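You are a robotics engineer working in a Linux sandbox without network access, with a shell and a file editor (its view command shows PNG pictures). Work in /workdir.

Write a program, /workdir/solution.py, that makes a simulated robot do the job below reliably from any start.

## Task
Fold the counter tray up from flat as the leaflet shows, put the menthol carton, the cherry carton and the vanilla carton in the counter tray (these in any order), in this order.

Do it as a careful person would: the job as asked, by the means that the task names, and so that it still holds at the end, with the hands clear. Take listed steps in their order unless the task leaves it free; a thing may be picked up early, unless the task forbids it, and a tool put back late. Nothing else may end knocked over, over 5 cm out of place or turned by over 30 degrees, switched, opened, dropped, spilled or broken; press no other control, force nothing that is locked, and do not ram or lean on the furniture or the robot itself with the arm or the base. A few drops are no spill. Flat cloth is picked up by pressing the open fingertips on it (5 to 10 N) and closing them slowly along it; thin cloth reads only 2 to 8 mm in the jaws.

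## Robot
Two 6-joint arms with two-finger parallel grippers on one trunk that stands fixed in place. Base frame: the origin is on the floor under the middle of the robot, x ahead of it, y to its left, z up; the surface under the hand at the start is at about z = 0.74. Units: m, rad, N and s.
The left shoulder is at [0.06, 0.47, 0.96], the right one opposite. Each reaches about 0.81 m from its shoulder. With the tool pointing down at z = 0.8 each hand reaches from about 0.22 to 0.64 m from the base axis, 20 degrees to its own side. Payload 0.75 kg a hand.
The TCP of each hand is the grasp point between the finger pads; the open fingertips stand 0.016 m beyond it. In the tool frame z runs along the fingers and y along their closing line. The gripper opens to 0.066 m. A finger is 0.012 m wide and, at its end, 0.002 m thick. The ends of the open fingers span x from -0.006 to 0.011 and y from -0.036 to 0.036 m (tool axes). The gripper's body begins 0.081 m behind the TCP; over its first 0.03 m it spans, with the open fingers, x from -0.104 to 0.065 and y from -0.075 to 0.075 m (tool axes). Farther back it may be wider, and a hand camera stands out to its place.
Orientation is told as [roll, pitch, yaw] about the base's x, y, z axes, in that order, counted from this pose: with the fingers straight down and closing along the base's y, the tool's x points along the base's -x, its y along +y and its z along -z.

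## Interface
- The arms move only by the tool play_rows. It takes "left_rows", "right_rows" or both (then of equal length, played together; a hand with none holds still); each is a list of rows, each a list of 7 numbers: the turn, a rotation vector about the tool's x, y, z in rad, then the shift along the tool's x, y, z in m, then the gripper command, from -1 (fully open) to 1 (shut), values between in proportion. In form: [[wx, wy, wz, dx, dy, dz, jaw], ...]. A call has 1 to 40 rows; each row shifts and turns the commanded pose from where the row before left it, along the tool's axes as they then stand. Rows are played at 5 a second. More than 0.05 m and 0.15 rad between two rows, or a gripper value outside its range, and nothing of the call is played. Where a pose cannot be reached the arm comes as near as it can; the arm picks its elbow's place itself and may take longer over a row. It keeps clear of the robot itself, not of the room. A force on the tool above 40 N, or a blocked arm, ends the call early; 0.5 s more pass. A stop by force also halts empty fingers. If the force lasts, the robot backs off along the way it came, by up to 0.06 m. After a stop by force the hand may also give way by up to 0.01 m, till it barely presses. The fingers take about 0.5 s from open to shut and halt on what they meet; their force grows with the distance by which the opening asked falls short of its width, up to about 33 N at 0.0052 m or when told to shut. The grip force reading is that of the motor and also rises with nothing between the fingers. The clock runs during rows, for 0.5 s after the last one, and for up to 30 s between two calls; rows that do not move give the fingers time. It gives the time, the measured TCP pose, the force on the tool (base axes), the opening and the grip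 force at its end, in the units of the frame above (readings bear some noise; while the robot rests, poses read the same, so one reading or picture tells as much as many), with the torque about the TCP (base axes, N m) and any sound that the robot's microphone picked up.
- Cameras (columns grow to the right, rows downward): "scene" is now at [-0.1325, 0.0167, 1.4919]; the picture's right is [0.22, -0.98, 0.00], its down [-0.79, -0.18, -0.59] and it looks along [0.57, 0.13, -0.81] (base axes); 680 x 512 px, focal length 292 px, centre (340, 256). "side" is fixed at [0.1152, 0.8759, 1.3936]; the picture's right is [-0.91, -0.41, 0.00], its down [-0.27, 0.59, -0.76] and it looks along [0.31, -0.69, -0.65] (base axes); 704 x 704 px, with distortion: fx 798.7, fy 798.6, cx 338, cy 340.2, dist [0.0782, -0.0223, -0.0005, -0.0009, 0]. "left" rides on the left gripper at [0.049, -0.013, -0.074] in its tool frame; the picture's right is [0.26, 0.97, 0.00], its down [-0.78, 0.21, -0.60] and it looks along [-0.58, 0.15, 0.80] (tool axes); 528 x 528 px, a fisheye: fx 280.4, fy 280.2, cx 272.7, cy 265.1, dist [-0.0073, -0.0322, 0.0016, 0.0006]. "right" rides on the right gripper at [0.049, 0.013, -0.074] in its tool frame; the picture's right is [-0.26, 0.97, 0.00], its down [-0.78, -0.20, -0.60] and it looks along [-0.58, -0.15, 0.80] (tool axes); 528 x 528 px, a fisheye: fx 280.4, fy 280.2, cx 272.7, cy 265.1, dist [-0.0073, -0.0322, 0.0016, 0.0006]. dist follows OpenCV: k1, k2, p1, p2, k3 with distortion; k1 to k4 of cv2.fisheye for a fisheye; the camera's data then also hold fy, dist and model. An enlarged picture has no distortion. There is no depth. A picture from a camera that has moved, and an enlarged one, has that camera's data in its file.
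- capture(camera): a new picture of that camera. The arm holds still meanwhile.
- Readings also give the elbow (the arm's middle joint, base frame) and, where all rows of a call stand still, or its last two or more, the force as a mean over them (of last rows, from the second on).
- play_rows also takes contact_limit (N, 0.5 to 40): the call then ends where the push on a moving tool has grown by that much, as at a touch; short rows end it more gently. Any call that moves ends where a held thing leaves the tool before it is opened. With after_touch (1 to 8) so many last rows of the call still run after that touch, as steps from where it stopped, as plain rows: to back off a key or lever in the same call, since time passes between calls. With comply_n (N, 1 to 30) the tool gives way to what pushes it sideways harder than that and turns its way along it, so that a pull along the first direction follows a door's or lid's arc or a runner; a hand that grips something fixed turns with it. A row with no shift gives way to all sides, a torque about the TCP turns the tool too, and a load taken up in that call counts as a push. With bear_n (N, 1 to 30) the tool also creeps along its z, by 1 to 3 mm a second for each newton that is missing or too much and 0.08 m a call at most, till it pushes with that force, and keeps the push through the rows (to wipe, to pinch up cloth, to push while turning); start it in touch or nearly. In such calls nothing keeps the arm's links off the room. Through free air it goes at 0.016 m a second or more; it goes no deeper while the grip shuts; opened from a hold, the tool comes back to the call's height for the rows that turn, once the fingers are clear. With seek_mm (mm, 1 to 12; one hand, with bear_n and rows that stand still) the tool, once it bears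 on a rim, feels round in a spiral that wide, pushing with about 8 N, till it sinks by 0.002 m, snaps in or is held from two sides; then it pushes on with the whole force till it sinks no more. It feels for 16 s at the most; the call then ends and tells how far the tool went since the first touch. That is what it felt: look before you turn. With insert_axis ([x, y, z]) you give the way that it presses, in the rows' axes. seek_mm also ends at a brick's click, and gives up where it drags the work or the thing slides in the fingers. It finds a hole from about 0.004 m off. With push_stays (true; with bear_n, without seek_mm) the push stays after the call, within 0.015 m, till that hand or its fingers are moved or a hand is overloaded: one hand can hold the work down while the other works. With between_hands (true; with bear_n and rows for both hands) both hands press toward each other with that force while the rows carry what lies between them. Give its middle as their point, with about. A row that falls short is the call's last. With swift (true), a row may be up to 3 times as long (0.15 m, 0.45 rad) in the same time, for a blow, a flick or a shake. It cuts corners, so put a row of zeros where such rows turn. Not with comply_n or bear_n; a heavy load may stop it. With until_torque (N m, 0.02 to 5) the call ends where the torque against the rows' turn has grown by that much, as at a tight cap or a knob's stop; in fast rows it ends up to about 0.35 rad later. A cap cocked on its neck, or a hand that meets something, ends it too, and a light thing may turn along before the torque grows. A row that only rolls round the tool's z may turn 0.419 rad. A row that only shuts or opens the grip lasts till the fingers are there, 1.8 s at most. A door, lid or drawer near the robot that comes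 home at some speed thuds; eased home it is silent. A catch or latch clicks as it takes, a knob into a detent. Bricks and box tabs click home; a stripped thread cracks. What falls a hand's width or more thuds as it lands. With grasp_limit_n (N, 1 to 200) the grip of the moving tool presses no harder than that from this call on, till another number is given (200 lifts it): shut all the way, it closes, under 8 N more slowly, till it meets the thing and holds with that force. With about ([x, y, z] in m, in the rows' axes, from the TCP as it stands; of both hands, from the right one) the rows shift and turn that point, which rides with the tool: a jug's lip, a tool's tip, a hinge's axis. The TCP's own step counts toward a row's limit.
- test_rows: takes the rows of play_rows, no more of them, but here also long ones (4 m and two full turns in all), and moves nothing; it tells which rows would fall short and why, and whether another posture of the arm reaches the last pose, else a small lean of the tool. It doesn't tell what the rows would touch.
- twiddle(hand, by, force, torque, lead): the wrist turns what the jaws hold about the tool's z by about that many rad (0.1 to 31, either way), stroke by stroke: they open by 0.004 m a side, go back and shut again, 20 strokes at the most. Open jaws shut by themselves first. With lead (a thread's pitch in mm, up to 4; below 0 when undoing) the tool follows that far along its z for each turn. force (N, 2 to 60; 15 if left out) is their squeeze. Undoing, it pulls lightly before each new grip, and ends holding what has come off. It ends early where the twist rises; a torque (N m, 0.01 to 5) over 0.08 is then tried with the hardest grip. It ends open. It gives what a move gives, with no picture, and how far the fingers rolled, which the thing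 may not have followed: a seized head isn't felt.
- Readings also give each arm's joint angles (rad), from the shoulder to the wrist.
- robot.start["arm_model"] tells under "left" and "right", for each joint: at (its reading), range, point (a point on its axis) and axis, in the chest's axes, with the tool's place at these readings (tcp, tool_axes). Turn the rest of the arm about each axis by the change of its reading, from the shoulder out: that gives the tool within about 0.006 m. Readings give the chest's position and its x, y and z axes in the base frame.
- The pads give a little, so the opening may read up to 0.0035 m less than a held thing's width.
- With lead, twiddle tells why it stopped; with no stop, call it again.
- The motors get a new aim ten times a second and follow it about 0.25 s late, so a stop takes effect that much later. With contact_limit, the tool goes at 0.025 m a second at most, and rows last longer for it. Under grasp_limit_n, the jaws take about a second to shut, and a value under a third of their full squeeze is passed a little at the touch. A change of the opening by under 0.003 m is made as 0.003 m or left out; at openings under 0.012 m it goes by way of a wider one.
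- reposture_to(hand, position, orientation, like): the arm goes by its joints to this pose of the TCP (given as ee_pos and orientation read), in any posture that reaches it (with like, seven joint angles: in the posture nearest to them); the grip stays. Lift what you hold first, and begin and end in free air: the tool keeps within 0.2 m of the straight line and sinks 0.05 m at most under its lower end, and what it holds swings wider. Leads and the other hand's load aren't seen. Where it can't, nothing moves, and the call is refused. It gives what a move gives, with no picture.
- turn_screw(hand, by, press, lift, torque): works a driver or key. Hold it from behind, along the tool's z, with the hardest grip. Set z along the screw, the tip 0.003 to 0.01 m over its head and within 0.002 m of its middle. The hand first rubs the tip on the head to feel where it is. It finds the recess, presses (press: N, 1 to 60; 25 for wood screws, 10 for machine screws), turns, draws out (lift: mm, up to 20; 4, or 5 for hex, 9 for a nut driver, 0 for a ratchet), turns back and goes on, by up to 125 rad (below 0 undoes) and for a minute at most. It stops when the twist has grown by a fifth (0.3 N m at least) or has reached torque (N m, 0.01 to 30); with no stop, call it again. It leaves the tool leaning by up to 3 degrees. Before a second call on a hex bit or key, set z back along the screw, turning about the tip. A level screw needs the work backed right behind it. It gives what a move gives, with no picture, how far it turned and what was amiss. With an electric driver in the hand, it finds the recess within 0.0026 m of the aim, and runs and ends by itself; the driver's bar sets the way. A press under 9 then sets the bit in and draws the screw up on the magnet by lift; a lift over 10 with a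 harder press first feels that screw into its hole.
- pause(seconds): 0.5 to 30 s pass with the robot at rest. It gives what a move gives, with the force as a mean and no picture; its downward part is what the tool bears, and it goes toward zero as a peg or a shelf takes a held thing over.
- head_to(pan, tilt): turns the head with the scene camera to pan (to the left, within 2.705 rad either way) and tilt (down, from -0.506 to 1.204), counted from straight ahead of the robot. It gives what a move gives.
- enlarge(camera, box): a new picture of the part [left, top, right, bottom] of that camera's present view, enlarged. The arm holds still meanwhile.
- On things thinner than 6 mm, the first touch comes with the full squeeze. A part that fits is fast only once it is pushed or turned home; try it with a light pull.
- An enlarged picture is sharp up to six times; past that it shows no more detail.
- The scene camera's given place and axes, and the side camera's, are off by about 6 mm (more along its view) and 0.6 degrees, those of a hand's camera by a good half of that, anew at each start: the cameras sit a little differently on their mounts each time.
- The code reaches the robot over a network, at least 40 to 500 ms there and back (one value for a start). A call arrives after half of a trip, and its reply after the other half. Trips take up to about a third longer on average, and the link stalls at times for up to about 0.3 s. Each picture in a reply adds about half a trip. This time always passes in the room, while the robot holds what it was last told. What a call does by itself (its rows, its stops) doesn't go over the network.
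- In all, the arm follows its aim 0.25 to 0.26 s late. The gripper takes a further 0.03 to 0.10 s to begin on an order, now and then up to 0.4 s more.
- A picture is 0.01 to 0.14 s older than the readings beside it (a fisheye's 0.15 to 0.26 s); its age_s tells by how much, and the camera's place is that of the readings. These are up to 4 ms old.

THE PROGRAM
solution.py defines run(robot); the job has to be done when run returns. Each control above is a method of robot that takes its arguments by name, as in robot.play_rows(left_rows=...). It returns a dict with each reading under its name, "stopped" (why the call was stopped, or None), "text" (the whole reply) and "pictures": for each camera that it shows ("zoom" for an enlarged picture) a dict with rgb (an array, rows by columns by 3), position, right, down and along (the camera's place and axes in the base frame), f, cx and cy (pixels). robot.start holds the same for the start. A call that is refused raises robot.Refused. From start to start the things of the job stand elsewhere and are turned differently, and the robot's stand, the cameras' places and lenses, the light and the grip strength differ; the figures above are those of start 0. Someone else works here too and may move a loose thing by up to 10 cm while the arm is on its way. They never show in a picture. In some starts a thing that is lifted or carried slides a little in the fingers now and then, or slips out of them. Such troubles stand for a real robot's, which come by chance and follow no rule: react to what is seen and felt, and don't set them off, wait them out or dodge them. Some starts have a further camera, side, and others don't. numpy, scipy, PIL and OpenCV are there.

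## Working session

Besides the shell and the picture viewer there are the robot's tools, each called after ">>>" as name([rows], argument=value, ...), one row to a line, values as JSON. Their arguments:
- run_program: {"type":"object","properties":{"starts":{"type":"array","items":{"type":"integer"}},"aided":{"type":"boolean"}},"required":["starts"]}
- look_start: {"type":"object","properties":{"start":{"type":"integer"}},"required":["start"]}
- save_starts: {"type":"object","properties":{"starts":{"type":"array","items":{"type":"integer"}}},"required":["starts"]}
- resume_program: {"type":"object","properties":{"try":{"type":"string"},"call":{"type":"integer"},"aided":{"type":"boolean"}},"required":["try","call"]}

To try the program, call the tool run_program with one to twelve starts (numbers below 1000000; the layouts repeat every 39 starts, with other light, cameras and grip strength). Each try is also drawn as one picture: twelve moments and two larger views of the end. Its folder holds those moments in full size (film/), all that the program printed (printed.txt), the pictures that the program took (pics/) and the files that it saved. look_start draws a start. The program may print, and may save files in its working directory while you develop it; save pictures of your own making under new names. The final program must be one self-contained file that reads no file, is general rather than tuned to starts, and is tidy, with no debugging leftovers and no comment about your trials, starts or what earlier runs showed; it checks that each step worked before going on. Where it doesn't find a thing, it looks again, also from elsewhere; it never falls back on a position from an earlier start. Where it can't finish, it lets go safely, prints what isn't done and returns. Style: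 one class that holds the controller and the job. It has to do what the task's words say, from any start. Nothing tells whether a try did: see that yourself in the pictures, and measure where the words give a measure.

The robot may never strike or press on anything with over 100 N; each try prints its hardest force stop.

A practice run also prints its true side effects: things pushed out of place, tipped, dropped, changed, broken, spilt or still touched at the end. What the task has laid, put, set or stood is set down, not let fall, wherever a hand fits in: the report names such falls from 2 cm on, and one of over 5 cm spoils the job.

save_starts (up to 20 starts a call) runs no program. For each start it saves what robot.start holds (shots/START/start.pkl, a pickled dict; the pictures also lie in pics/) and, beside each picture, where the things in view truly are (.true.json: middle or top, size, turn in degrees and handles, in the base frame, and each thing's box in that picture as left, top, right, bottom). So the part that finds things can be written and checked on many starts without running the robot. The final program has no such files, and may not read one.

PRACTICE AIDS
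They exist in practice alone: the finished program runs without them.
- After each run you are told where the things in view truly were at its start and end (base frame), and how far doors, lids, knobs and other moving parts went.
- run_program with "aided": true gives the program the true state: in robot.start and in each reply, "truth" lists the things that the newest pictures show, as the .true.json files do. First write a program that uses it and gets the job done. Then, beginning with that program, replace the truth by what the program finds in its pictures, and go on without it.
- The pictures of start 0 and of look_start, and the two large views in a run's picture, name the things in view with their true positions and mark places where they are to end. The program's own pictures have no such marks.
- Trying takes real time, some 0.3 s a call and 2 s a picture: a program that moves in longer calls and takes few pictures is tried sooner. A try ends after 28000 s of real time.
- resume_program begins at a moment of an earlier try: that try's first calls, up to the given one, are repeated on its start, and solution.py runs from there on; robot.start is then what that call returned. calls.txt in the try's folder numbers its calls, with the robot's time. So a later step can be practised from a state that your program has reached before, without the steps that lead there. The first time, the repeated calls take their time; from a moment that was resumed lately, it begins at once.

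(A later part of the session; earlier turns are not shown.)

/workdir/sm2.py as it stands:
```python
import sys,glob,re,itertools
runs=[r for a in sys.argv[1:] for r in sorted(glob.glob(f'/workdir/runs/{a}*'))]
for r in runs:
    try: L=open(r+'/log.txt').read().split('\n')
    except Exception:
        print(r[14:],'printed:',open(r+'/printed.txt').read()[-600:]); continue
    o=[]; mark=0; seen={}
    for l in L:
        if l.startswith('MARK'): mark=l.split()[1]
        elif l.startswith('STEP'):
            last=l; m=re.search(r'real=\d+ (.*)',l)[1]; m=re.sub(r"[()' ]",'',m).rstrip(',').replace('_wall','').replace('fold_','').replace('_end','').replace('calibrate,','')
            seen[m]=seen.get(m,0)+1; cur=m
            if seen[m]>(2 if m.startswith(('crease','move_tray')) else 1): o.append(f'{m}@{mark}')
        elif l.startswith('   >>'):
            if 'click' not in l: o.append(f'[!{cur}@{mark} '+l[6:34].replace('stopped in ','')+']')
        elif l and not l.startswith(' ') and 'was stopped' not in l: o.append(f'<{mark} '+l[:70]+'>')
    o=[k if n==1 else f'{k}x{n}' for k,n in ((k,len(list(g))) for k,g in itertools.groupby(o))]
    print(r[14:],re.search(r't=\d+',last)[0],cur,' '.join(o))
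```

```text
truly, at the end (base frame, m): counter tray middle [0.383, -0.012, 0.741], turned -94.0 degrees; menthol carton middle [0.389, 0.053, 0.765], turned -4.0 degrees; counter tray inside top [0.387, -0.012, 0.743], turned -94.0 degrees; cherry carton middle [0.378, -0.078, 0.765], turned -5.0 degrees; vanilla carton middle [0.384, -0.014, 0.765], turned 176.0 degrees; counter tray right wall top middle [0.375, -0.124, 0.794], turned to 91.6 degrees (shut 90.0, open 0.0); counter tray right outer wall middle [0.375, -0.127, 0.768], turned to 89.5 degrees (shut 90.0, open 0.0); counter tray right back ear middle [0.41, -0.126, 0.767], turned to 89.5 degrees (shut 90.0, open 0.0); counter tray right front ear middle [0.341, -0.122, 0.767], turned to 89.5 degrees (shut 90.0, open 0.0); counter tray right inner wall middle [0.376, -0.12, 0.768], turned to 87.7 degrees (shut 90.0, open 0.0); counter tray left wall top middle [0.391, 0.101, 0.794], turned to 91.4 degrees (shut 90.0, open 0.0); counter tray left outer wall middle [0.391, 0.104, 0.768], turned to 89.5 degrees (shut 90.0, open 0.0); counter tray left front ear middle [0.357, 0.103, 0.767], turned to 89.5 degrees (shut 90.0, open 0.0); counter tray left inner wall middle [0.391, 0.097, 0.768], turned to 87.9 degrees (shut 90.0, open 0.0); counter tray left back ear middle [0.426, 0.098, 0.767], turned to 89.5 degrees (shut 90.0, open 0.0)
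truly, parts that move: counter tray left inner wall turns from 90 (shut) to 0 (open) degrees: 0 at the start, 0 to 111.2 on the way, 87.9 at the end; counter tray left wall top turns from 90 (shut) to 0 (open) degrees: 0 at the start, 0 to 99.3 on the way, 91.4 at the end; counter tray left outer wall turns from 90 (shut) to 0 (open) degrees: 0 at the start, -0.1 to 90.5 on the way, 89.5 at the end; counter tray left front ear turns from 90 (shut) to 0 (open) degrees: 0 at the start, -62.6 to 164.9 on the way, 89.5 at the end; counter tray left back ear turns from 90 (shut) to 0 (open) degrees: 0 at the start, -37.2 to 163.3 on the way, 89.5 at the end; counter tray front wall turns from 90 (shut) to 0 (open) degrees: 0 at the start, 0 to 156.5 on the way, 89.4 at the end; counter tray right outer wall turns from 90 (shut) to 0 (open) degrees: 0 at the start, -1.7 to 90.5 on the way, 89.5 at the end; counter tray right wall top turns from 90 (shut) to 0 (open) degrees: 0 at the start, 0 to 99.5 on the way, 91.6 at the end

start 35: the program ran to its end; ended at 1068 s after 558 calls; force stops 0; side effects: none; picture: runs/106_start35/film.png
truly, at the start (base frame, m): counter tray middle [0.42, -0.008, 0.741], turned 120.0 degrees; menthol carton middle [0.403, 0.336, 0.762], turned 138.0 degrees; counter tray inside top [0.416, -0.01, 0.743], turned 120.0 degrees; cherry carton middle [0.497, -0.284, 0.762], turned -141.0 degrees; vanilla carton middle [0.349, -0.291, 0.762], turned 112.0 degrees; counter tray right front ear middle [0.424, 0.156, 0.741], turned to 0.0 degrees (shut 90.0, open 0.0); counter tray right outer wall middle [0.348, 0.114, 0.741], turned to 0.0 degrees (shut 90.0, open 0.0); counter tray right wall top middle [0.332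, 0.14, 0.741], turned to 0.0 degrees (shut 90.0, open 0.0); counter tray left back ear middle [0.416, -0.173, 0.741], turned to 0.0 degrees (shut 90.0, open 0.0); counter tray right inner wall middle [0.318, 0.166, 0.741], turned to 0.0 degrees (shut 90.0, open 0.0); counter tray front wall middle [0.496, 0.036, 0.741], turned to 0.0 degrees (shut 90.0, open 0.0); counter tray right back ear middle [0.274, 0.068, 0.741], turned to 0.0 degrees (shut 90.0, open 0.0); counter tray back wall middle [0.344, -0.053, 0.741], turned to 0.0 degrees (shut 90.0, open 0.0); counter tray left outer wall middle [0.492, -0.131, 0.741], turned to 0.0 degrees (shut 90.0, open 0.0); counter tray left wall top middle [0.507, -0.157, 0.741], turned to 0.0 degrees (shut 90.0, open 0.0); counter tray left inner wall middle [0.522, -0.182, 0.741], turned to 0.0 degrees (shut 90.0, open 0.0)
truly, at the end (base frame, m): counter tray middle [0.381, -0.014, 0.741], turned 91.0 degrees; menthol carton middle [0.379, 0.051, 0.765], turned 1.0 degrees; counter tray inside top [0.377, -0.014, 0.743], turned 91.0 degrees; cherry carton middle [0.384, -0.08, 0.765], turned -178.0 degrees; vanilla carton middle [0.381, -0.015, 0.765], turned 1.0 degrees; counter tray left wall top middle [0.384, -0.127, 0.795], turned to 90.4 degrees (shut 90.0, open 0.0); counter tray left outer wall middle [0.384, -0.13, 0.768], turned to 89.5 degrees (shut 90.0, open 0.0); counter tray left back ear middle [0.349, -0.128, 0.767], turned to 89.5 degrees (shut 90.0, open 0.0); counter tray left inner wall middle [0.383, -0.123, 0.768], turned to 88.8 degrees (shut 90.0, open 0.0); counter tray left front ear middle [0.418, -0.126, 0.767], turned to 89.5 degrees (shut 90.0, open 0.0); counter tray right wall top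 middle [0.378, 0.098, 0.795], turned to 90.0 degrees (shut 90.0, open 0.0); counter tray right outer wall middle [0.378, 0.102, 0.768], turned to 89.5 degrees (shut 90.0, open 0.0); counter tray right back ear middle [0.343, 0.097, 0.767], turned to 89.5 degrees (shut 90.0, open 0.0); counter tray right front ear middle [0.412, 0.099, 0.767], turned to 89.5 degrees (shut 90.0, open 0.0); counter tray right inner wall middle [0.378, 0.095, 0.768], turned to 89.3 degrees (shut 90.0, open 0.0)
truly, parts that move: counter tray right front ear turns from 90 (shut) to 0 (open) degrees: 0 at the start, -46.9 to 167 on the way, 89.5 at the end; counter tray right outer wall turns from 90 (shut) to 0 (open) degrees: 0 at the start, -3.6 to 90.5 on the way, 89.5 at the end; counter tray right wall top turns from 90 (shut) to 0 (open) degrees: 0 at the start, -1 to 99.2 on the way, 90 at the end; counter tray left back ear turns from 90 (shut) to 0 (open) degrees: 0 at the start, -52.8 to 162.4 on the way, 89.5 at the end; counter tray right inner wall turns from 90 (shut) to 0 (open) degrees: 0 at the start, -0.5 to 111 on the way, 89.3 at the end; counter tray front wall turns from 90 (shut) to 0 (open) degrees: 0 at the start, 0 to 151.9 on the way, 89.3 at the end; counter tray right back ear turns from 90 (shut) to 0 (open) degrees: 0 at the start, -52.8 to 162.6 on the way, 89.5 at the end; counter tray back wall turns from 90 (shut) to 0 (open) degrees: 0 at the start, 0 to 153.4 on the way, 89.3 at the end

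start 36: the program ran to its end; ended at 1035 s after 547 calls; force stops 0; side effects: none; picture: runs/106_start36/film.png
truly, at the start (base frame, m): counter tray middle [0.408, -0.069, 0.741], turned -92.0 degrees; menthol carton middle [0.446, 0.241, 0.762], turned -121.0 degrees; counter tray inside top [0.412, -0.069, 0.743], turned -92.0 degrees; cherry carton middle [0.466, -0.369, 0.762], turned 151.0 degrees; vanilla carton middle [0.276, -0.406, 0.762], turned -90.0 degrees; counter tray left front ear middle [0.326, 0.073, 0.741], turned to 0.0 degrees (shut 90.0, open 0.0); counter tray left outer wall middle [0.413, 0.074, 0.741], turned to 0.0 degrees (shut 90.0, open 0.0); counter tray left wall top middle [0.413, 0.103, 0.741], turned to 0.0 degrees (shut 90.0, open 0.0); counter tray left inner wall middle [0.414, 0.133, 0.741], turned to 0.0 degrees (shut 90.0, open 0.0); counter tray front wall middle [0.32, -0.066, 0.741], turned to 0.0 degrees (shut 90.0, open 0.0); counter tray left back ear middle [0.499, 0.068, 0.741], turned to 0.0 degrees (shut 90.0, open 0.0); counter tray right inner wall middle [0.402, -0.27, 0.741], turned to 0.0 degrees (shut 90.0, open 0.0); counter tray right wall top middle [0.403, -0.241, 0.741], turned to 0.0 degrees (shut 90.0, open 0.0); counter tray back wall middle [0.497, -0.071, 0.741], turned to 0.0 degrees (shut 90.0, open 0.0); counter tray right outer wall middle [0.404, -0.211, 0.741], turned to 0.0 degrees (shut 90.0, open 0.0); counter tray right front ear middle [0.318, -0.206, 0.741], turned to 0.0 degrees (shut 90.0, open 0.0)
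truly, at the end (base frame, m): counter tray middle [0.388, -0.007, 0.741], turned -93.0 degrees; menthol carton middle [0.39, 0.057, 0.765], turned 176.0 degrees; counter tray inside top [0.392, -0.007, 0.743], turned -93.0 degrees; cherry carton middle [0.384, -0.072, 0.765], turned 177.0 degrees; vanilla carton middle [0.388, -0.008, 0.765], turned 177.0 degrees; counter tray right wall top middle [0.381, -0.12, 0.795], turned to 90.2 degrees (shut 90.0, open 0.0); counter tray right outer wall middle [0.381, -0.123, 0.768], turned to 89.5 degrees (shut 90.0, open 0.0); counter tray right front ear middle [0.347, -0.118, 0.767], turned to 89.5 degrees (shut 90.0, open 0.0); counter tray right back ear middle [0.416, -0.122, 0.767], turned to 89.5 degrees (shut 90.0, open 0.0); counter tray right inner wall middle [0.382, -0.116, 0.768], turned to 89.0 degrees (shut 90.0, open 0.0); counter tray left wall top middle [0.394, 0.105, 0.795], turned to 89.7 degrees (shut 90.0, open 0.0); counter tray left outer wall middle [0.394, 0.109, 0.768], turned to 89.5 degrees (shut 90.0, open 0.0); counter tray left front ear middle [0.359, 0.107, 0.767], turned to 89.5 degrees (shut 90.0, open 0.0); counter tray left inner wall middle [0.394, 0.101, 0.768], turned to 89.5 degrees (shut 90.0, open 0.0); counter tray left back ear middle [0.428, 0.103, 0.767], turned to 89.5 degrees (shut 90.0, open 0.0)
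truly, parts that move: counter tray left front ear turns from 90 (shut) to 0 (open) degrees: 0 at the start, -62.8 to 163.7 on the way, 89.5 at the end; counter tray left outer wall turns from 90 (shut) to 0 (open) degrees: 0 at the start, -3.7 to 90.5 on the way, 89.5 at the end; counter tray left wall top turns from 90 (shut) to 0 (open) degrees: 0 at the start, -0.7 to 99.3 on the way, 89.7 at the end; counter tray left inner wall turns from 90 (shut) to 0 (open) degrees: 0 at the start, -0.2 to 108.8 on the way, 89.5 at the end; counter tray front wall turns from 90 (shut) to 0 (open) degrees: 0 at the start, 0 to 156.5 on the way, 89.4 at the end; counter tray left back ear turns from 90 (shut) to 0 (open) degrees: 0 at the start, -39.3 to 168.2 on the way, 89.5 at the end; counter tray right inner wall turns from 90 (shut) to 0 (open) degrees: 0 at the start, 0 to 111 on the way, 89 at the end; counter tray right wall top turns from 90 (shut) to 0 (open) degrees: 0 at the start, 0 to 99.2 on the way, 90.2 at the end

start 37: the program ran to its end; ended at 1024 s after 562 calls; force stops 0; side effects: none; picture: runs/106_start37/film.png
truly, at the start (base frame, m): counter tray middle [0.308, -0.054, 0.741], turned 105.0 degrees; menthol carton middle [0.297, 0.293, 0.762], turned 4.0 degrees; counter tray inside top [0.304, -0.055, 0.743], turned 105.0 degrees; cherry carton middle [0.498, -0.329, 0.762], turned -6.0 degrees; vanilla carton middle [0.363, -0.431, 0.762], turned 136.0 degrees; counter tray left inner wall middle [0.359, -0.249, 0.741], turned to 0.0 degrees (shut 90.0, open 0.0); counter tray left wall top middle [0.352, -0.221, 0.741], turned to 0.0 degrees (shut 90.0, open 0.0); counter tray left outer wall middle [0.344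, -0.192, 0.741], turned to 0.0 degrees (shut 90.0, open 0.0); counter tray left back ear middle [0.26, -0.211, 0.741], turned to 0.0 degrees (shut 90.0, open 0.0); counter tray left front ear middle [0.428, -0.167, 0.741], turned to 0.0 degrees (shut 90.0, open 0.0); counter tray right outer wall middle [0.272, 0.084, 0.741], turned to 0.0 degrees (shut 90.0, open 0.0); counter tray right wall top middle [0.265, 0.113, 0.741], turned to 0.0 degrees (shut 90.0, open 0.0); counter tray right front ear middle [0.357, 0.103, 0.741], turned to 0.0 degrees (shut 90.0, open 0.0); counter tray right inner wall middle [0.257, 0.141, 0.741], turned to 0.0 degrees (shut 90.0, open 0.0); counter tray right back ear middle [0.189, 0.059, 0.741], turned to 0.0 degrees (shut 90.0, open 0.0); counter tray back wall middle [0.223, -0.077, 0.741], turned to 0.0 degrees (shut 90.0, open 0.0)
truly, at the end (base frame, m): counter tray middle [0.392, -0.018, 0.741], turned 90.0 degrees; menthol carton middle [0.394, 0.047, 0.765], turned -1.0 degrees; counter tray inside top [0.388, -0.018, 0.743], turned 90.0 degrees; cherry carton middle [0.393, -0.083, 0.765], turned 0.0 degrees; vanilla carton middle [0.396, -0.017, 0.765], turned 0.0 degrees; counter tray left wall top middle [0.391, -0.131, 0.794], turned to 91.1 degrees (shut 90.0, open 0.0); counter tray left outer wall middle [0.391, -0.134, 0.768], turned to 89.5 degrees (shut 90.0, open 0.0); counter tray left back ear middle [0.356, -0.13, 0.767], turned to 89.5 degrees (shut 90.0, open 0.0); counter tray left inner wall middle [0.391, -0.127, 0.768], turned to 88.1 degrees (shut 90.0, open 0.0); counter tray right wall top middle [0.393, 0.095, 0.794], turned to 91.1 degrees (shut 90.0, open 0.0); counter tray left front ear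 middle [0.426, -0.131, 0.767], turned to 89.5 degrees (shut 90.0, open 0.0); counter tray right outer wall middle [0.393, 0.098, 0.768], turned to 89.5 degrees (shut 90.0, open 0.0); counter tray right back ear middle [0.358, 0.095, 0.767], turned to 89.5 degrees (shut 90.0, open 0.0); counter tray right inner wall middle [0.392, 0.091, 0.768], turned to 88.1 degrees (shut 90.0, open 0.0); counter tray right front ear middle [0.427, 0.095, 0.767], turned to 89.5 degrees (shut 90.0, open 0.0)
truly, parts that move: counter tray left inner wall turns from 90 (shut) to 0 (open) degrees: 0 at the start, -0.1 to 111.2 on the way, 88.1 at the end; counter tray left wall top turns from 90 (shut) to 0 (open) degrees: 0 at the start, 0 to 99.4 on the way, 91.1 at the end; counter tray left outer wall turns from 90 (shut) to 0 (open) degrees: 0 at the start, -0.1 to 90.5 on the way, 89.5 at the end; counter tray left back ear turns from 90 (shut) to 0 (open) degrees: 0 at the start, -59.3 to 162.2 on the way, 89.5 at the end; counter tray left front ear turns from 90 (shut) to 0 (open) degrees: 0 at the start, -44.6 to 168.3 on the way, 89.5 at the end; counter tray right outer wall turns from 90 (shut) to 0 (open) degrees: 0 at the start, -6.9 to 90.5 on the way, 89.5 at the end; counter tray right wall top turns from 90 (shut) to 0 (open) degrees: 0 at the start, -0.7 to 99.2 on the way, 91.1 at the end; counter tray right front ear turns from 90 (shut) to 0 (open) degrees: 0 at the start, -44.6 to 170.1 on the way, 89.5 at the end

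start 3: the program ran to its end; ended at 1135 s after 571 calls; force stops 1, the hardest at 40 N; side effects: none; picture: runs/106_start3/film.png
truly, at the start (base frame, m): counter tray middle [0.397, 0.087, 0.741], turned 91.0 degrees; menthol carton middle [0.468, 0.365, 0.762], turned -32.0 degrees; counter tray inside top [0.393, 0.087, 0.743], turned 91.0 degrees; cherry carton middle [0.533, -0.284, 0.762], turned 166.0 degrees; vanilla carton middle [0.426, -0.271, 0.762], turned -174.0 degrees; counter tray left inner wall middle [0.4, -0.114, 0.741], turned to 0.0 degrees (shut 90.0, open 0.0); counter tray left back ear middle [0.312, -0.054, 0.741], turned to 0.0 degrees (shut 90.0, open 0.0); counter tray left wall top middle [0.4, -0.085, 0.741], turned to 0.0 degrees (shut 90.0, open 0.0); counter tray left outer wall middle [0.399, -0.055, 0.741], turned to 0.0 degrees (shut 90.0, open 0.0); counter tray right outer wall middle [0.394, 0.23, 0.741], turned to 0.0 degrees (shut 90.0, open 0.0); counter tray right wall top middle [0.393, 0.26, 0.741], turned to 0.0 degrees (shut 90.0, open 0.0); counter tray right back ear middle [0.307, 0.225, 0.741], turned to 0.0 degrees (shut 90.0, open 0.0); counter tray right inner wall middle [0.393, 0.289, 0.741], turned to 0.0 degrees (shut 90.0, open 0.0); counter tray right front ear middle [0.481, 0.228, 0.741], turned to 0.0 degrees (shut 90.0, open 0.0); counter tray left front ear middle [0.486, -0.051, 0.741], turned to 0.0 degrees (shut 90.0, open 0.0); counter tray back wall middle [0.308, 0.086, 0.741], turned to 0.0 degrees (shut 90.0, open 0.0)
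truly, at the end (base frame, m): counter tray middle [0.404, 0.0, 0.741], turned 90.0 degrees; menthol carton middle [0.404, 0.065, 0.765], turned 1.0 degrees; counter tray inside top [0.4, -0.001, 0.743], turned 90.0 degrees; cherry carton middle [0.404, -0.065, 0.765], turned 0.0 degrees; vanilla carton middle [0.403, -0.003, 0.765], turned 1.0 degrees; counter tray left wall top middle [0.405, -0.113, 0.795], turned to 88.8 degrees (shut 90.0, open 0.0); counter tray right wall top middle [0.403, 0.112, 0.794], turned to 91.7 degrees (shut 90.0, open 0.0); counter tray left outer wall middle [0.405, -0.117, 0.768], turned to 89.5 degrees (shut 90.0, open 0.0); counter tray left back ear middle [0.37, -0.113, 0.767], turned to 89.5 degrees (shut 90.0, open 0.0); counter tray right outer wall middle [0.403, 0.116, 0.768], turned to 89.5 degrees (shut 90.0, open 0.0); counter tray right back ear middle [0.369, 0.112, 0.767], turned to 89.5 degrees (shut 90.0, open 0.0); counter tray left inner wall middle [0.405, -0.109, 0.769], turned to 90.5 degrees (shut 90.0, open 0.0); counter tray right inner wall middle [0.403, 0.108, 0.768], turned to 87.5 degrees (shut 90.0, open 0.0); counter tray right front ear middle [0.438, 0.112, 0.767], turned to 89.5 degrees (shut 90.0, open 0.0); counter tray left front ear middle [0.439, -0.113, 0.767], turned to 89.5 degrees (shut 90.0, open 0.0)
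truly, parts that move: counter tray left inner wall turns from 90 (shut) to 0 (open) degrees: 0 at the start, 0 to 111 on the way, 90.5 at the end; counter tray left back ear turns from 90 (shut) to 0 (open) degrees: 0 at the start, -59.4 to 160.6 on the way, 89.5 at the end; counter tray left wall top turns from 90 (shut) to 0 (open) degrees: 0 at the start, 0 to 99.5 on the way, 88.8 at the end; counter tray left outer wall turns from 90 (shut) to 0 (open) degrees: 0 at the start, -1.9 to 90.5 on the way, 89.5 at the end; counter tray right outer wall turns from 90 (shut) to 0 (open) degrees: 0 at the start, -3.6 to 90.5 on the way, 89.5 at the end; counter tray right wall top turns from 90 (shut) to 0 (open) degrees: 0 at the start, -1 to 99.1 on the way, 91.7 at the end; counter tray right back ear turns from 90 (shut) to 0 (open) degrees: 0 at the start, -59.4 to 159.5 on the way, 89.5 at the end; counter tray right inner wall turns from 90 (shut) to 0 (open) degrees: 0 at the start, -0.5 to 110.3 on the way, 87.5 at the end

start 46: the program ran to its end; ended at 1050 s after 562 calls; force stops 0; side effects: none; picture: runs/106_start46/film.png
truly, at the start (base frame, m): counter tray middle [0.414, -0.098, 0.741], turned -100.0 degrees; menthol carton middle [0.443, 0.253, 0.762], turned -43.0 degrees; counter tray inside top [0.418, -0.099, 0.743], turned -100.0 degrees; cherry carton middle [0.635, -0.367, 0.762], turned -59.0 degrees; vanilla carton middle [0.438, -0.375, 0.762], turned 141.0 degrees; counter tray left front ear middle [0.353, 0.055, 0.741], turned to 0.0 degrees (shut 90.0, open 0.0); counter tray left outer wall middle [0.439, 0.042, 0.741], turned to 0.0 degrees (shut 90.0, open 0.0); counter tray left wall top middle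 [0.444, 0.072, 0.741], turned to 0.0 degrees (shut 90.0, open 0.0); counter tray right inner wall middle [0.378, -0.297, 0.741], turned to 0.0 degrees (shut 90.0, open 0.0); counter tray left inner wall middle [0.449, 0.1, 0.741], turned to 0.0 degrees (shut 90.0, open 0.0); counter tray right wall top middle [0.383, -0.268, 0.741], turned to 0.0 degrees (shut 90.0, open 0.0); counter tray right front ear middle [0.304, -0.22, 0.741], turned to 0.0 degrees (shut 90.0, open 0.0); counter tray right outer wall middle [0.388, -0.238, 0.741], turned to 0.0 degrees (shut 90.0, open 0.0); counter tray front wall middle [0.327, -0.083, 0.741], turned to 0.0 degrees (shut 90.0, open 0.0); counter tray right back ear middle [0.474, -0.251, 0.741], turned to 0.0 degrees (shut 90.0, open 0.0); counter tray left back ear middle [0.524, 0.024, 0.741], turned to 0.0 degrees (shut 90.0, open 0.0)
truly, at the end (base frame, m): counter tray middle [0.386, -0.001, 0.741], turned -94.0 degrees; menthol carton middle [0.393, 0.064, 0.765], turned -4.0 degrees; counter tray inside top [0.39, -0.001, 0.743], turned -94.0 degrees; cherry carton middle [0.38, -0.066, 0.765], turned -4.0 degrees; vanilla carton middle [0.385, -0.002, 0.765], turned -4.0 degrees; counter tray right wall top middle [0.378, -0.113, 0.794], turned to 90.7 degrees (shut 90.0, open 0.0); counter tray right outer wall middle [0.377, -0.116, 0.768], turned to 89.5 degrees (shut 90.0, open 0.0); counter tray right back ear middle [0.412, -0.115, 0.767], turned to 89.5 degrees (shut 90.0, open 0.0); counter tray right inner wall middle [0.378, -0.109, 0.768], turned to 88.5 degrees (shut 90.0, open 0.0); counter tray right front ear middle [0.343, -0.11, 0.767], turned to 89.5 degrees (shut 90.0, open 0.0); counter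 tray left wall top middle [0.395, 0.112, 0.794], turned to 91.5 degrees (shut 90.0, open 0.0); counter tray left front ear middle [0.36, 0.114, 0.767], turned to 89.5 degrees (shut 90.0, open 0.0); counter tray left outer wall middle [0.395, 0.115, 0.768], turned to 89.5 degrees (shut 90.0, open 0.0); counter tray left inner wall middle [0.394, 0.108, 0.768], turned to 87.8 degrees (shut 90.0, open 0.0); counter tray left back ear middle [0.429, 0.109, 0.767], turned to 89.5 degrees (shut 90.0, open 0.0)
truly, parts that move: counter tray left front ear turns from 90 (shut) to 0 (open) degrees: 0 at the start, -58.4 to 161 on the way, 89.5 at the end; counter tray left outer wall turns from 90 (shut) to 0 (open) degrees: 0 at the start, -3.5 to 90.5 on the way, 89.5 at the end; counter tray left wall top turns from 90 (shut) to 0 (open) degrees: 0 at the start, -0.7 to 99.3 on the way, 91.5 at the end; counter tray right inner wall turns from 90 (shut) to 0 (open) degrees: 0 at the start, 0 to 110.3 on the way, 88.5 at the end; counter tray left inner wall turns from 90 (shut) to 0 (open) degrees: 0 at the start, -0.3 to 110.1 on the way, 87.8 at the end; counter tray right wall top turns from 90 (shut) to 0 (open) degrees: 0 at the start, 0 to 99.4 on the way, 90.7 at the end; counter tray right front ear turns from 90 (shut) to 0 (open) degrees: 0 at the start, -58.4 to 157.4 on the way, 89.5 at the end; counter tray right outer wall turns from 90 (shut) to 0 (open) degrees: 0 at the start, -2.4 to 90.5 on the way, 89.5 at the end

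start 54: the program ran to its end; ended at 1013 s after 544 calls; force stops 0; side effects: none; picture: runs/106_start54/film.png
truly, at the start (base frame, m): counter tray middle [0.418, -0.033, 0.741], turned -61.0 degrees; menthol carton middle [0.398, 0.413, 0.762], turned -21.0 degrees; counter tray inside top [0.421, -0.032, 0.743], turned -61.0 degrees; cherry carton middle [0.306, -0.412, 0.762], turned 165.0 degrees; vanilla carton middle [0.338, -0.27, 0.762], turned 10.0 degrees; counter tray left front ear middle [0.274, 0.046, 0.741], turned to 0.0 degrees (shut 90.0, open 0.0); counter tray right front ear middle [0.41, -0.198, 0.741], turned to 0.0 degrees (shut 90.0, open 0.0); counter tray left wall top middle [0.334, 0.117, 0.741], turned to 0.0 degrees (shut 90.0, open 0.0); counter tray left outer wall middle [0.348, 0.091, 0.741], turned to 0.0 degrees (shut 90.0, open 0.0); counter tray left inner wall middle [0.32, 0.143, 0.741], turned to 0.0 degrees (shut 90.0, open 0.0); counter tray front wall middle [0.341, -0.076, 0.741], turned to 0.0 degrees (shut 90.0, open 0.0); counter tray left back ear middle [0.426, 0.131, 0.741], turned to 0.0 degrees (shut 90.0, open 0.0); counter tray right outer wall middle [0.487, -0.158, 0.741], turned to 0.0 degrees (shut 90.0, open 0.0); counter tray right wall top middle [0.501, -0.184, 0.741], turned to 0.0 degrees (shut 90.0, open 0.0); counter tray right inner wall middle [0.516, -0.21, 0.741], turned to 0.0 degrees (shut 90.0, open 0.0); counter tray back wall middle [0.495, 0.009, 0.741], turned to 0.0 degrees (shut 90.0, open 0.0)
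truly, at the end (base frame, m): counter tray middle [0.392, -0.013, 0.741], turned -88.0 degrees; menthol carton middle [0.389, 0.053, 0.765], turned -177.0 degrees; counter tray inside top [0.396, -0.013, 0.743], turned -88.0 degrees; cherry carton middle [0.394, -0.078, 0.765], turned -177.0 degrees; vanilla carton middle [0.393, -0.014, 0.765], turned -178.0 degrees; counter tray right wall top middle [0.396, -0.125, 0.795], turned to 90.5 degrees (shut 90.0, open 0.0); counter tray right outer wall middle [0.396, -0.129, 0.768], turned to 89.5 degrees (shut 90.0, open 0.0); counter tray right front ear middle [0.362, -0.127, 0.767], turned to 89.5 degrees (shut 90.0, open 0.0); counter tray right inner wall middle [0.396, -0.122, 0.768], turned to 88.8 degrees (shut 90.0, open 0.0); counter tray right back ear middle [0.431, -0.124, 0.767], turned to 89.5 degrees (shut 90.0, open 0.0); counter tray left wall top middle [0.387, 0.1, 0.794], turned to 91.8 degrees (shut 90.0, open 0.0); counter tray left outer wall middle [0.387, 0.103, 0.768], turned to 89.5 degrees (shut 90.0, open 0.0); counter tray left front ear middle [0.353, 0.098, 0.767], turned to 89.5 degrees (shut 90.0, open 0.0); counter tray left back ear middle [0.422, 0.101, 0.767], turned to 89.5 degrees (shut 90.0, open 0.0); counter tray left inner wall middle [0.388, 0.096, 0.768], turned to 87.4 degrees (shut 90.0, open 0.0)
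truly, parts that move: counter tray left front ear turns from 90 (shut) to 0 (open) degrees: 0 at the start, -54.2 to 164.7 on the way, 89.5 at the end; counter tray right front ear turns from 90 (shut) to 0 (open) degrees: 0 at the start, -54.2 to 163.5 on the way, 89.5 at the end; counter tray left wall top turns from 90 (shut) to 0 (open) degrees: 0 at the start, -0.9 to 99.3 on the way, 91.8 at the end; counter tray left outer wall turns from 90 (shut) to 0 (open) degrees: 0 at the start, -2.4 to 90.5 on the way, 89.5 at the end; counter tray left inner wall turns from 90 (shut) to 0 (open) degrees: 0 at the start, -0.5 to 109.8 on the way, 87.4 at the end; counter tray front wall turns from 90 (shut) to 0 (open) degrees: 0 at the start, 0 to 153.9 on the way, 89.4 at the end; counter tray left back ear turns from 90 (shut) to 0 (open) degrees: 0 at the start, -45.8 to 168.3 on the way, 89.5 at the end; counter tray right outer wall turns from 90 (shut) to 0 (open) degrees: 0 at the start, -0.1 to 90.5 on the way, 89.5 at the end
```

```bash
cd /workdir; python3 sm2.py 106 | head -150; wc -l solution.py
```

```text
106_start18 t=1104 None crease,-1@183 crease,-1@201 crease,1@260
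106_start22 t=1120 None <25 put_aside: the menthol carton is not where it was> crease,1@251
106_start23 t=1011 None crease,-1@189 crease,1@247 [!roll,-1@453 row 5 (right hand]
106_start28 t=1183 None <41 put_aside: the vanilla carton is not held well> put_aside,vanilla@54 crease,-1@231 move_tray@410
106_start29 t=1151 None crease,-1@203 crease,-1@221 crease,1@279
106_start3 t=1134 None [!scoop,-1@146 row 21 (right han] move_tray@165 crease,-1@218 crease,-1@236 move_tray@277
106_start34 t=1062 None crease,-1@187 crease,1@247 crease,1@265
106_start35 t=1068 None crease,-1@217 crease,1@276
106_start36 t=1034 None crease,-1@187 crease,1@245 crease,1@263
106_start37 t=1024 None crease,-1@202 crease,-1@220 crease,1@279
106_start46 t=1050 None crease,-1@203 crease,-1@221 crease,1@280
106_start54 t=1012 None crease,-1@203 crease,1@261
1788 solution.py
```

```bash
cd /workdir; ls runs 2>/dev/null | tail -3; ls; cat seg.sh; ./seg.sh 106_start3 130 170 2>&1 | head -80
```

```text
106_start37
106_start46
106_start54
an1.py
an2.py
an3.py
an4.py
an5.py
an6.py
an7.py
cal.pkl
chk.py
ct.py
ct2.py
ct3.py
ct4.py
ctl.py
dev.py
e1.py
e10.py
e11.py
e12.py
e13.py
e14.py
e15.py
e16.py
e17.py
e18.py
e19.py
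e2.py
e20.py
e21.py
e22.py
e23.py
e24.py
e25.py
e26.py
e27.py
e28.py
e29.py
e3.py
e30.py
e31.py
e32.py
e33.py
e34.py
e35.py
e36.py
e37.py
e38.py
e39.py
e4.py
e40.py
e41.py
e42.py
e43.py
e44.py
e45.py
e46.py
e47.py
e48.py
e49.py
e5.py
e6.py
e7.py
e8.py
e9.py
ed1.py
ed2.py
ed3.py
ed4.py
ed5.py
ed6.py
ed7.py
ed8.py
geo.py
hv.pkl
hv.py
kin.py
lastrun.sh
lay.py
lg.sh
lib0.py
ll.sh
mk.py
mk2.py
mont.py
off.py
offj.py
ops.py
ortho.py
patch_log.py
pics
poses.pkl
rl.sh
runs
seg.sh
shots
sm.py
sm2.py
solution.py
src
src_078
src_084
src_088
src_099
start0
sub.py
summ.py
t1.py
t2.py
t3.py
t4.py
t5.py
t6.py
t7.py
t8.py
t9.py
v
vis0.py
vlib.py
vo.py
vt.py
vt2.py
vt3.py
x1.py
x2.py
#!/bin/bash
# seg.sh RUN FROM_MARK TO_MARK
sed -n "/^MARK $2\$/,/^MARK $3\$/p" runs/$1/log.txt | grep -v 'travel<\|^MARK' | grep -v "${4:-press<hold\|^  look.*True}" | sed -E 's/ [lr][bf]e=(8[0-9]|90)(\.[0-9])?//g' | cut -c1-175
```

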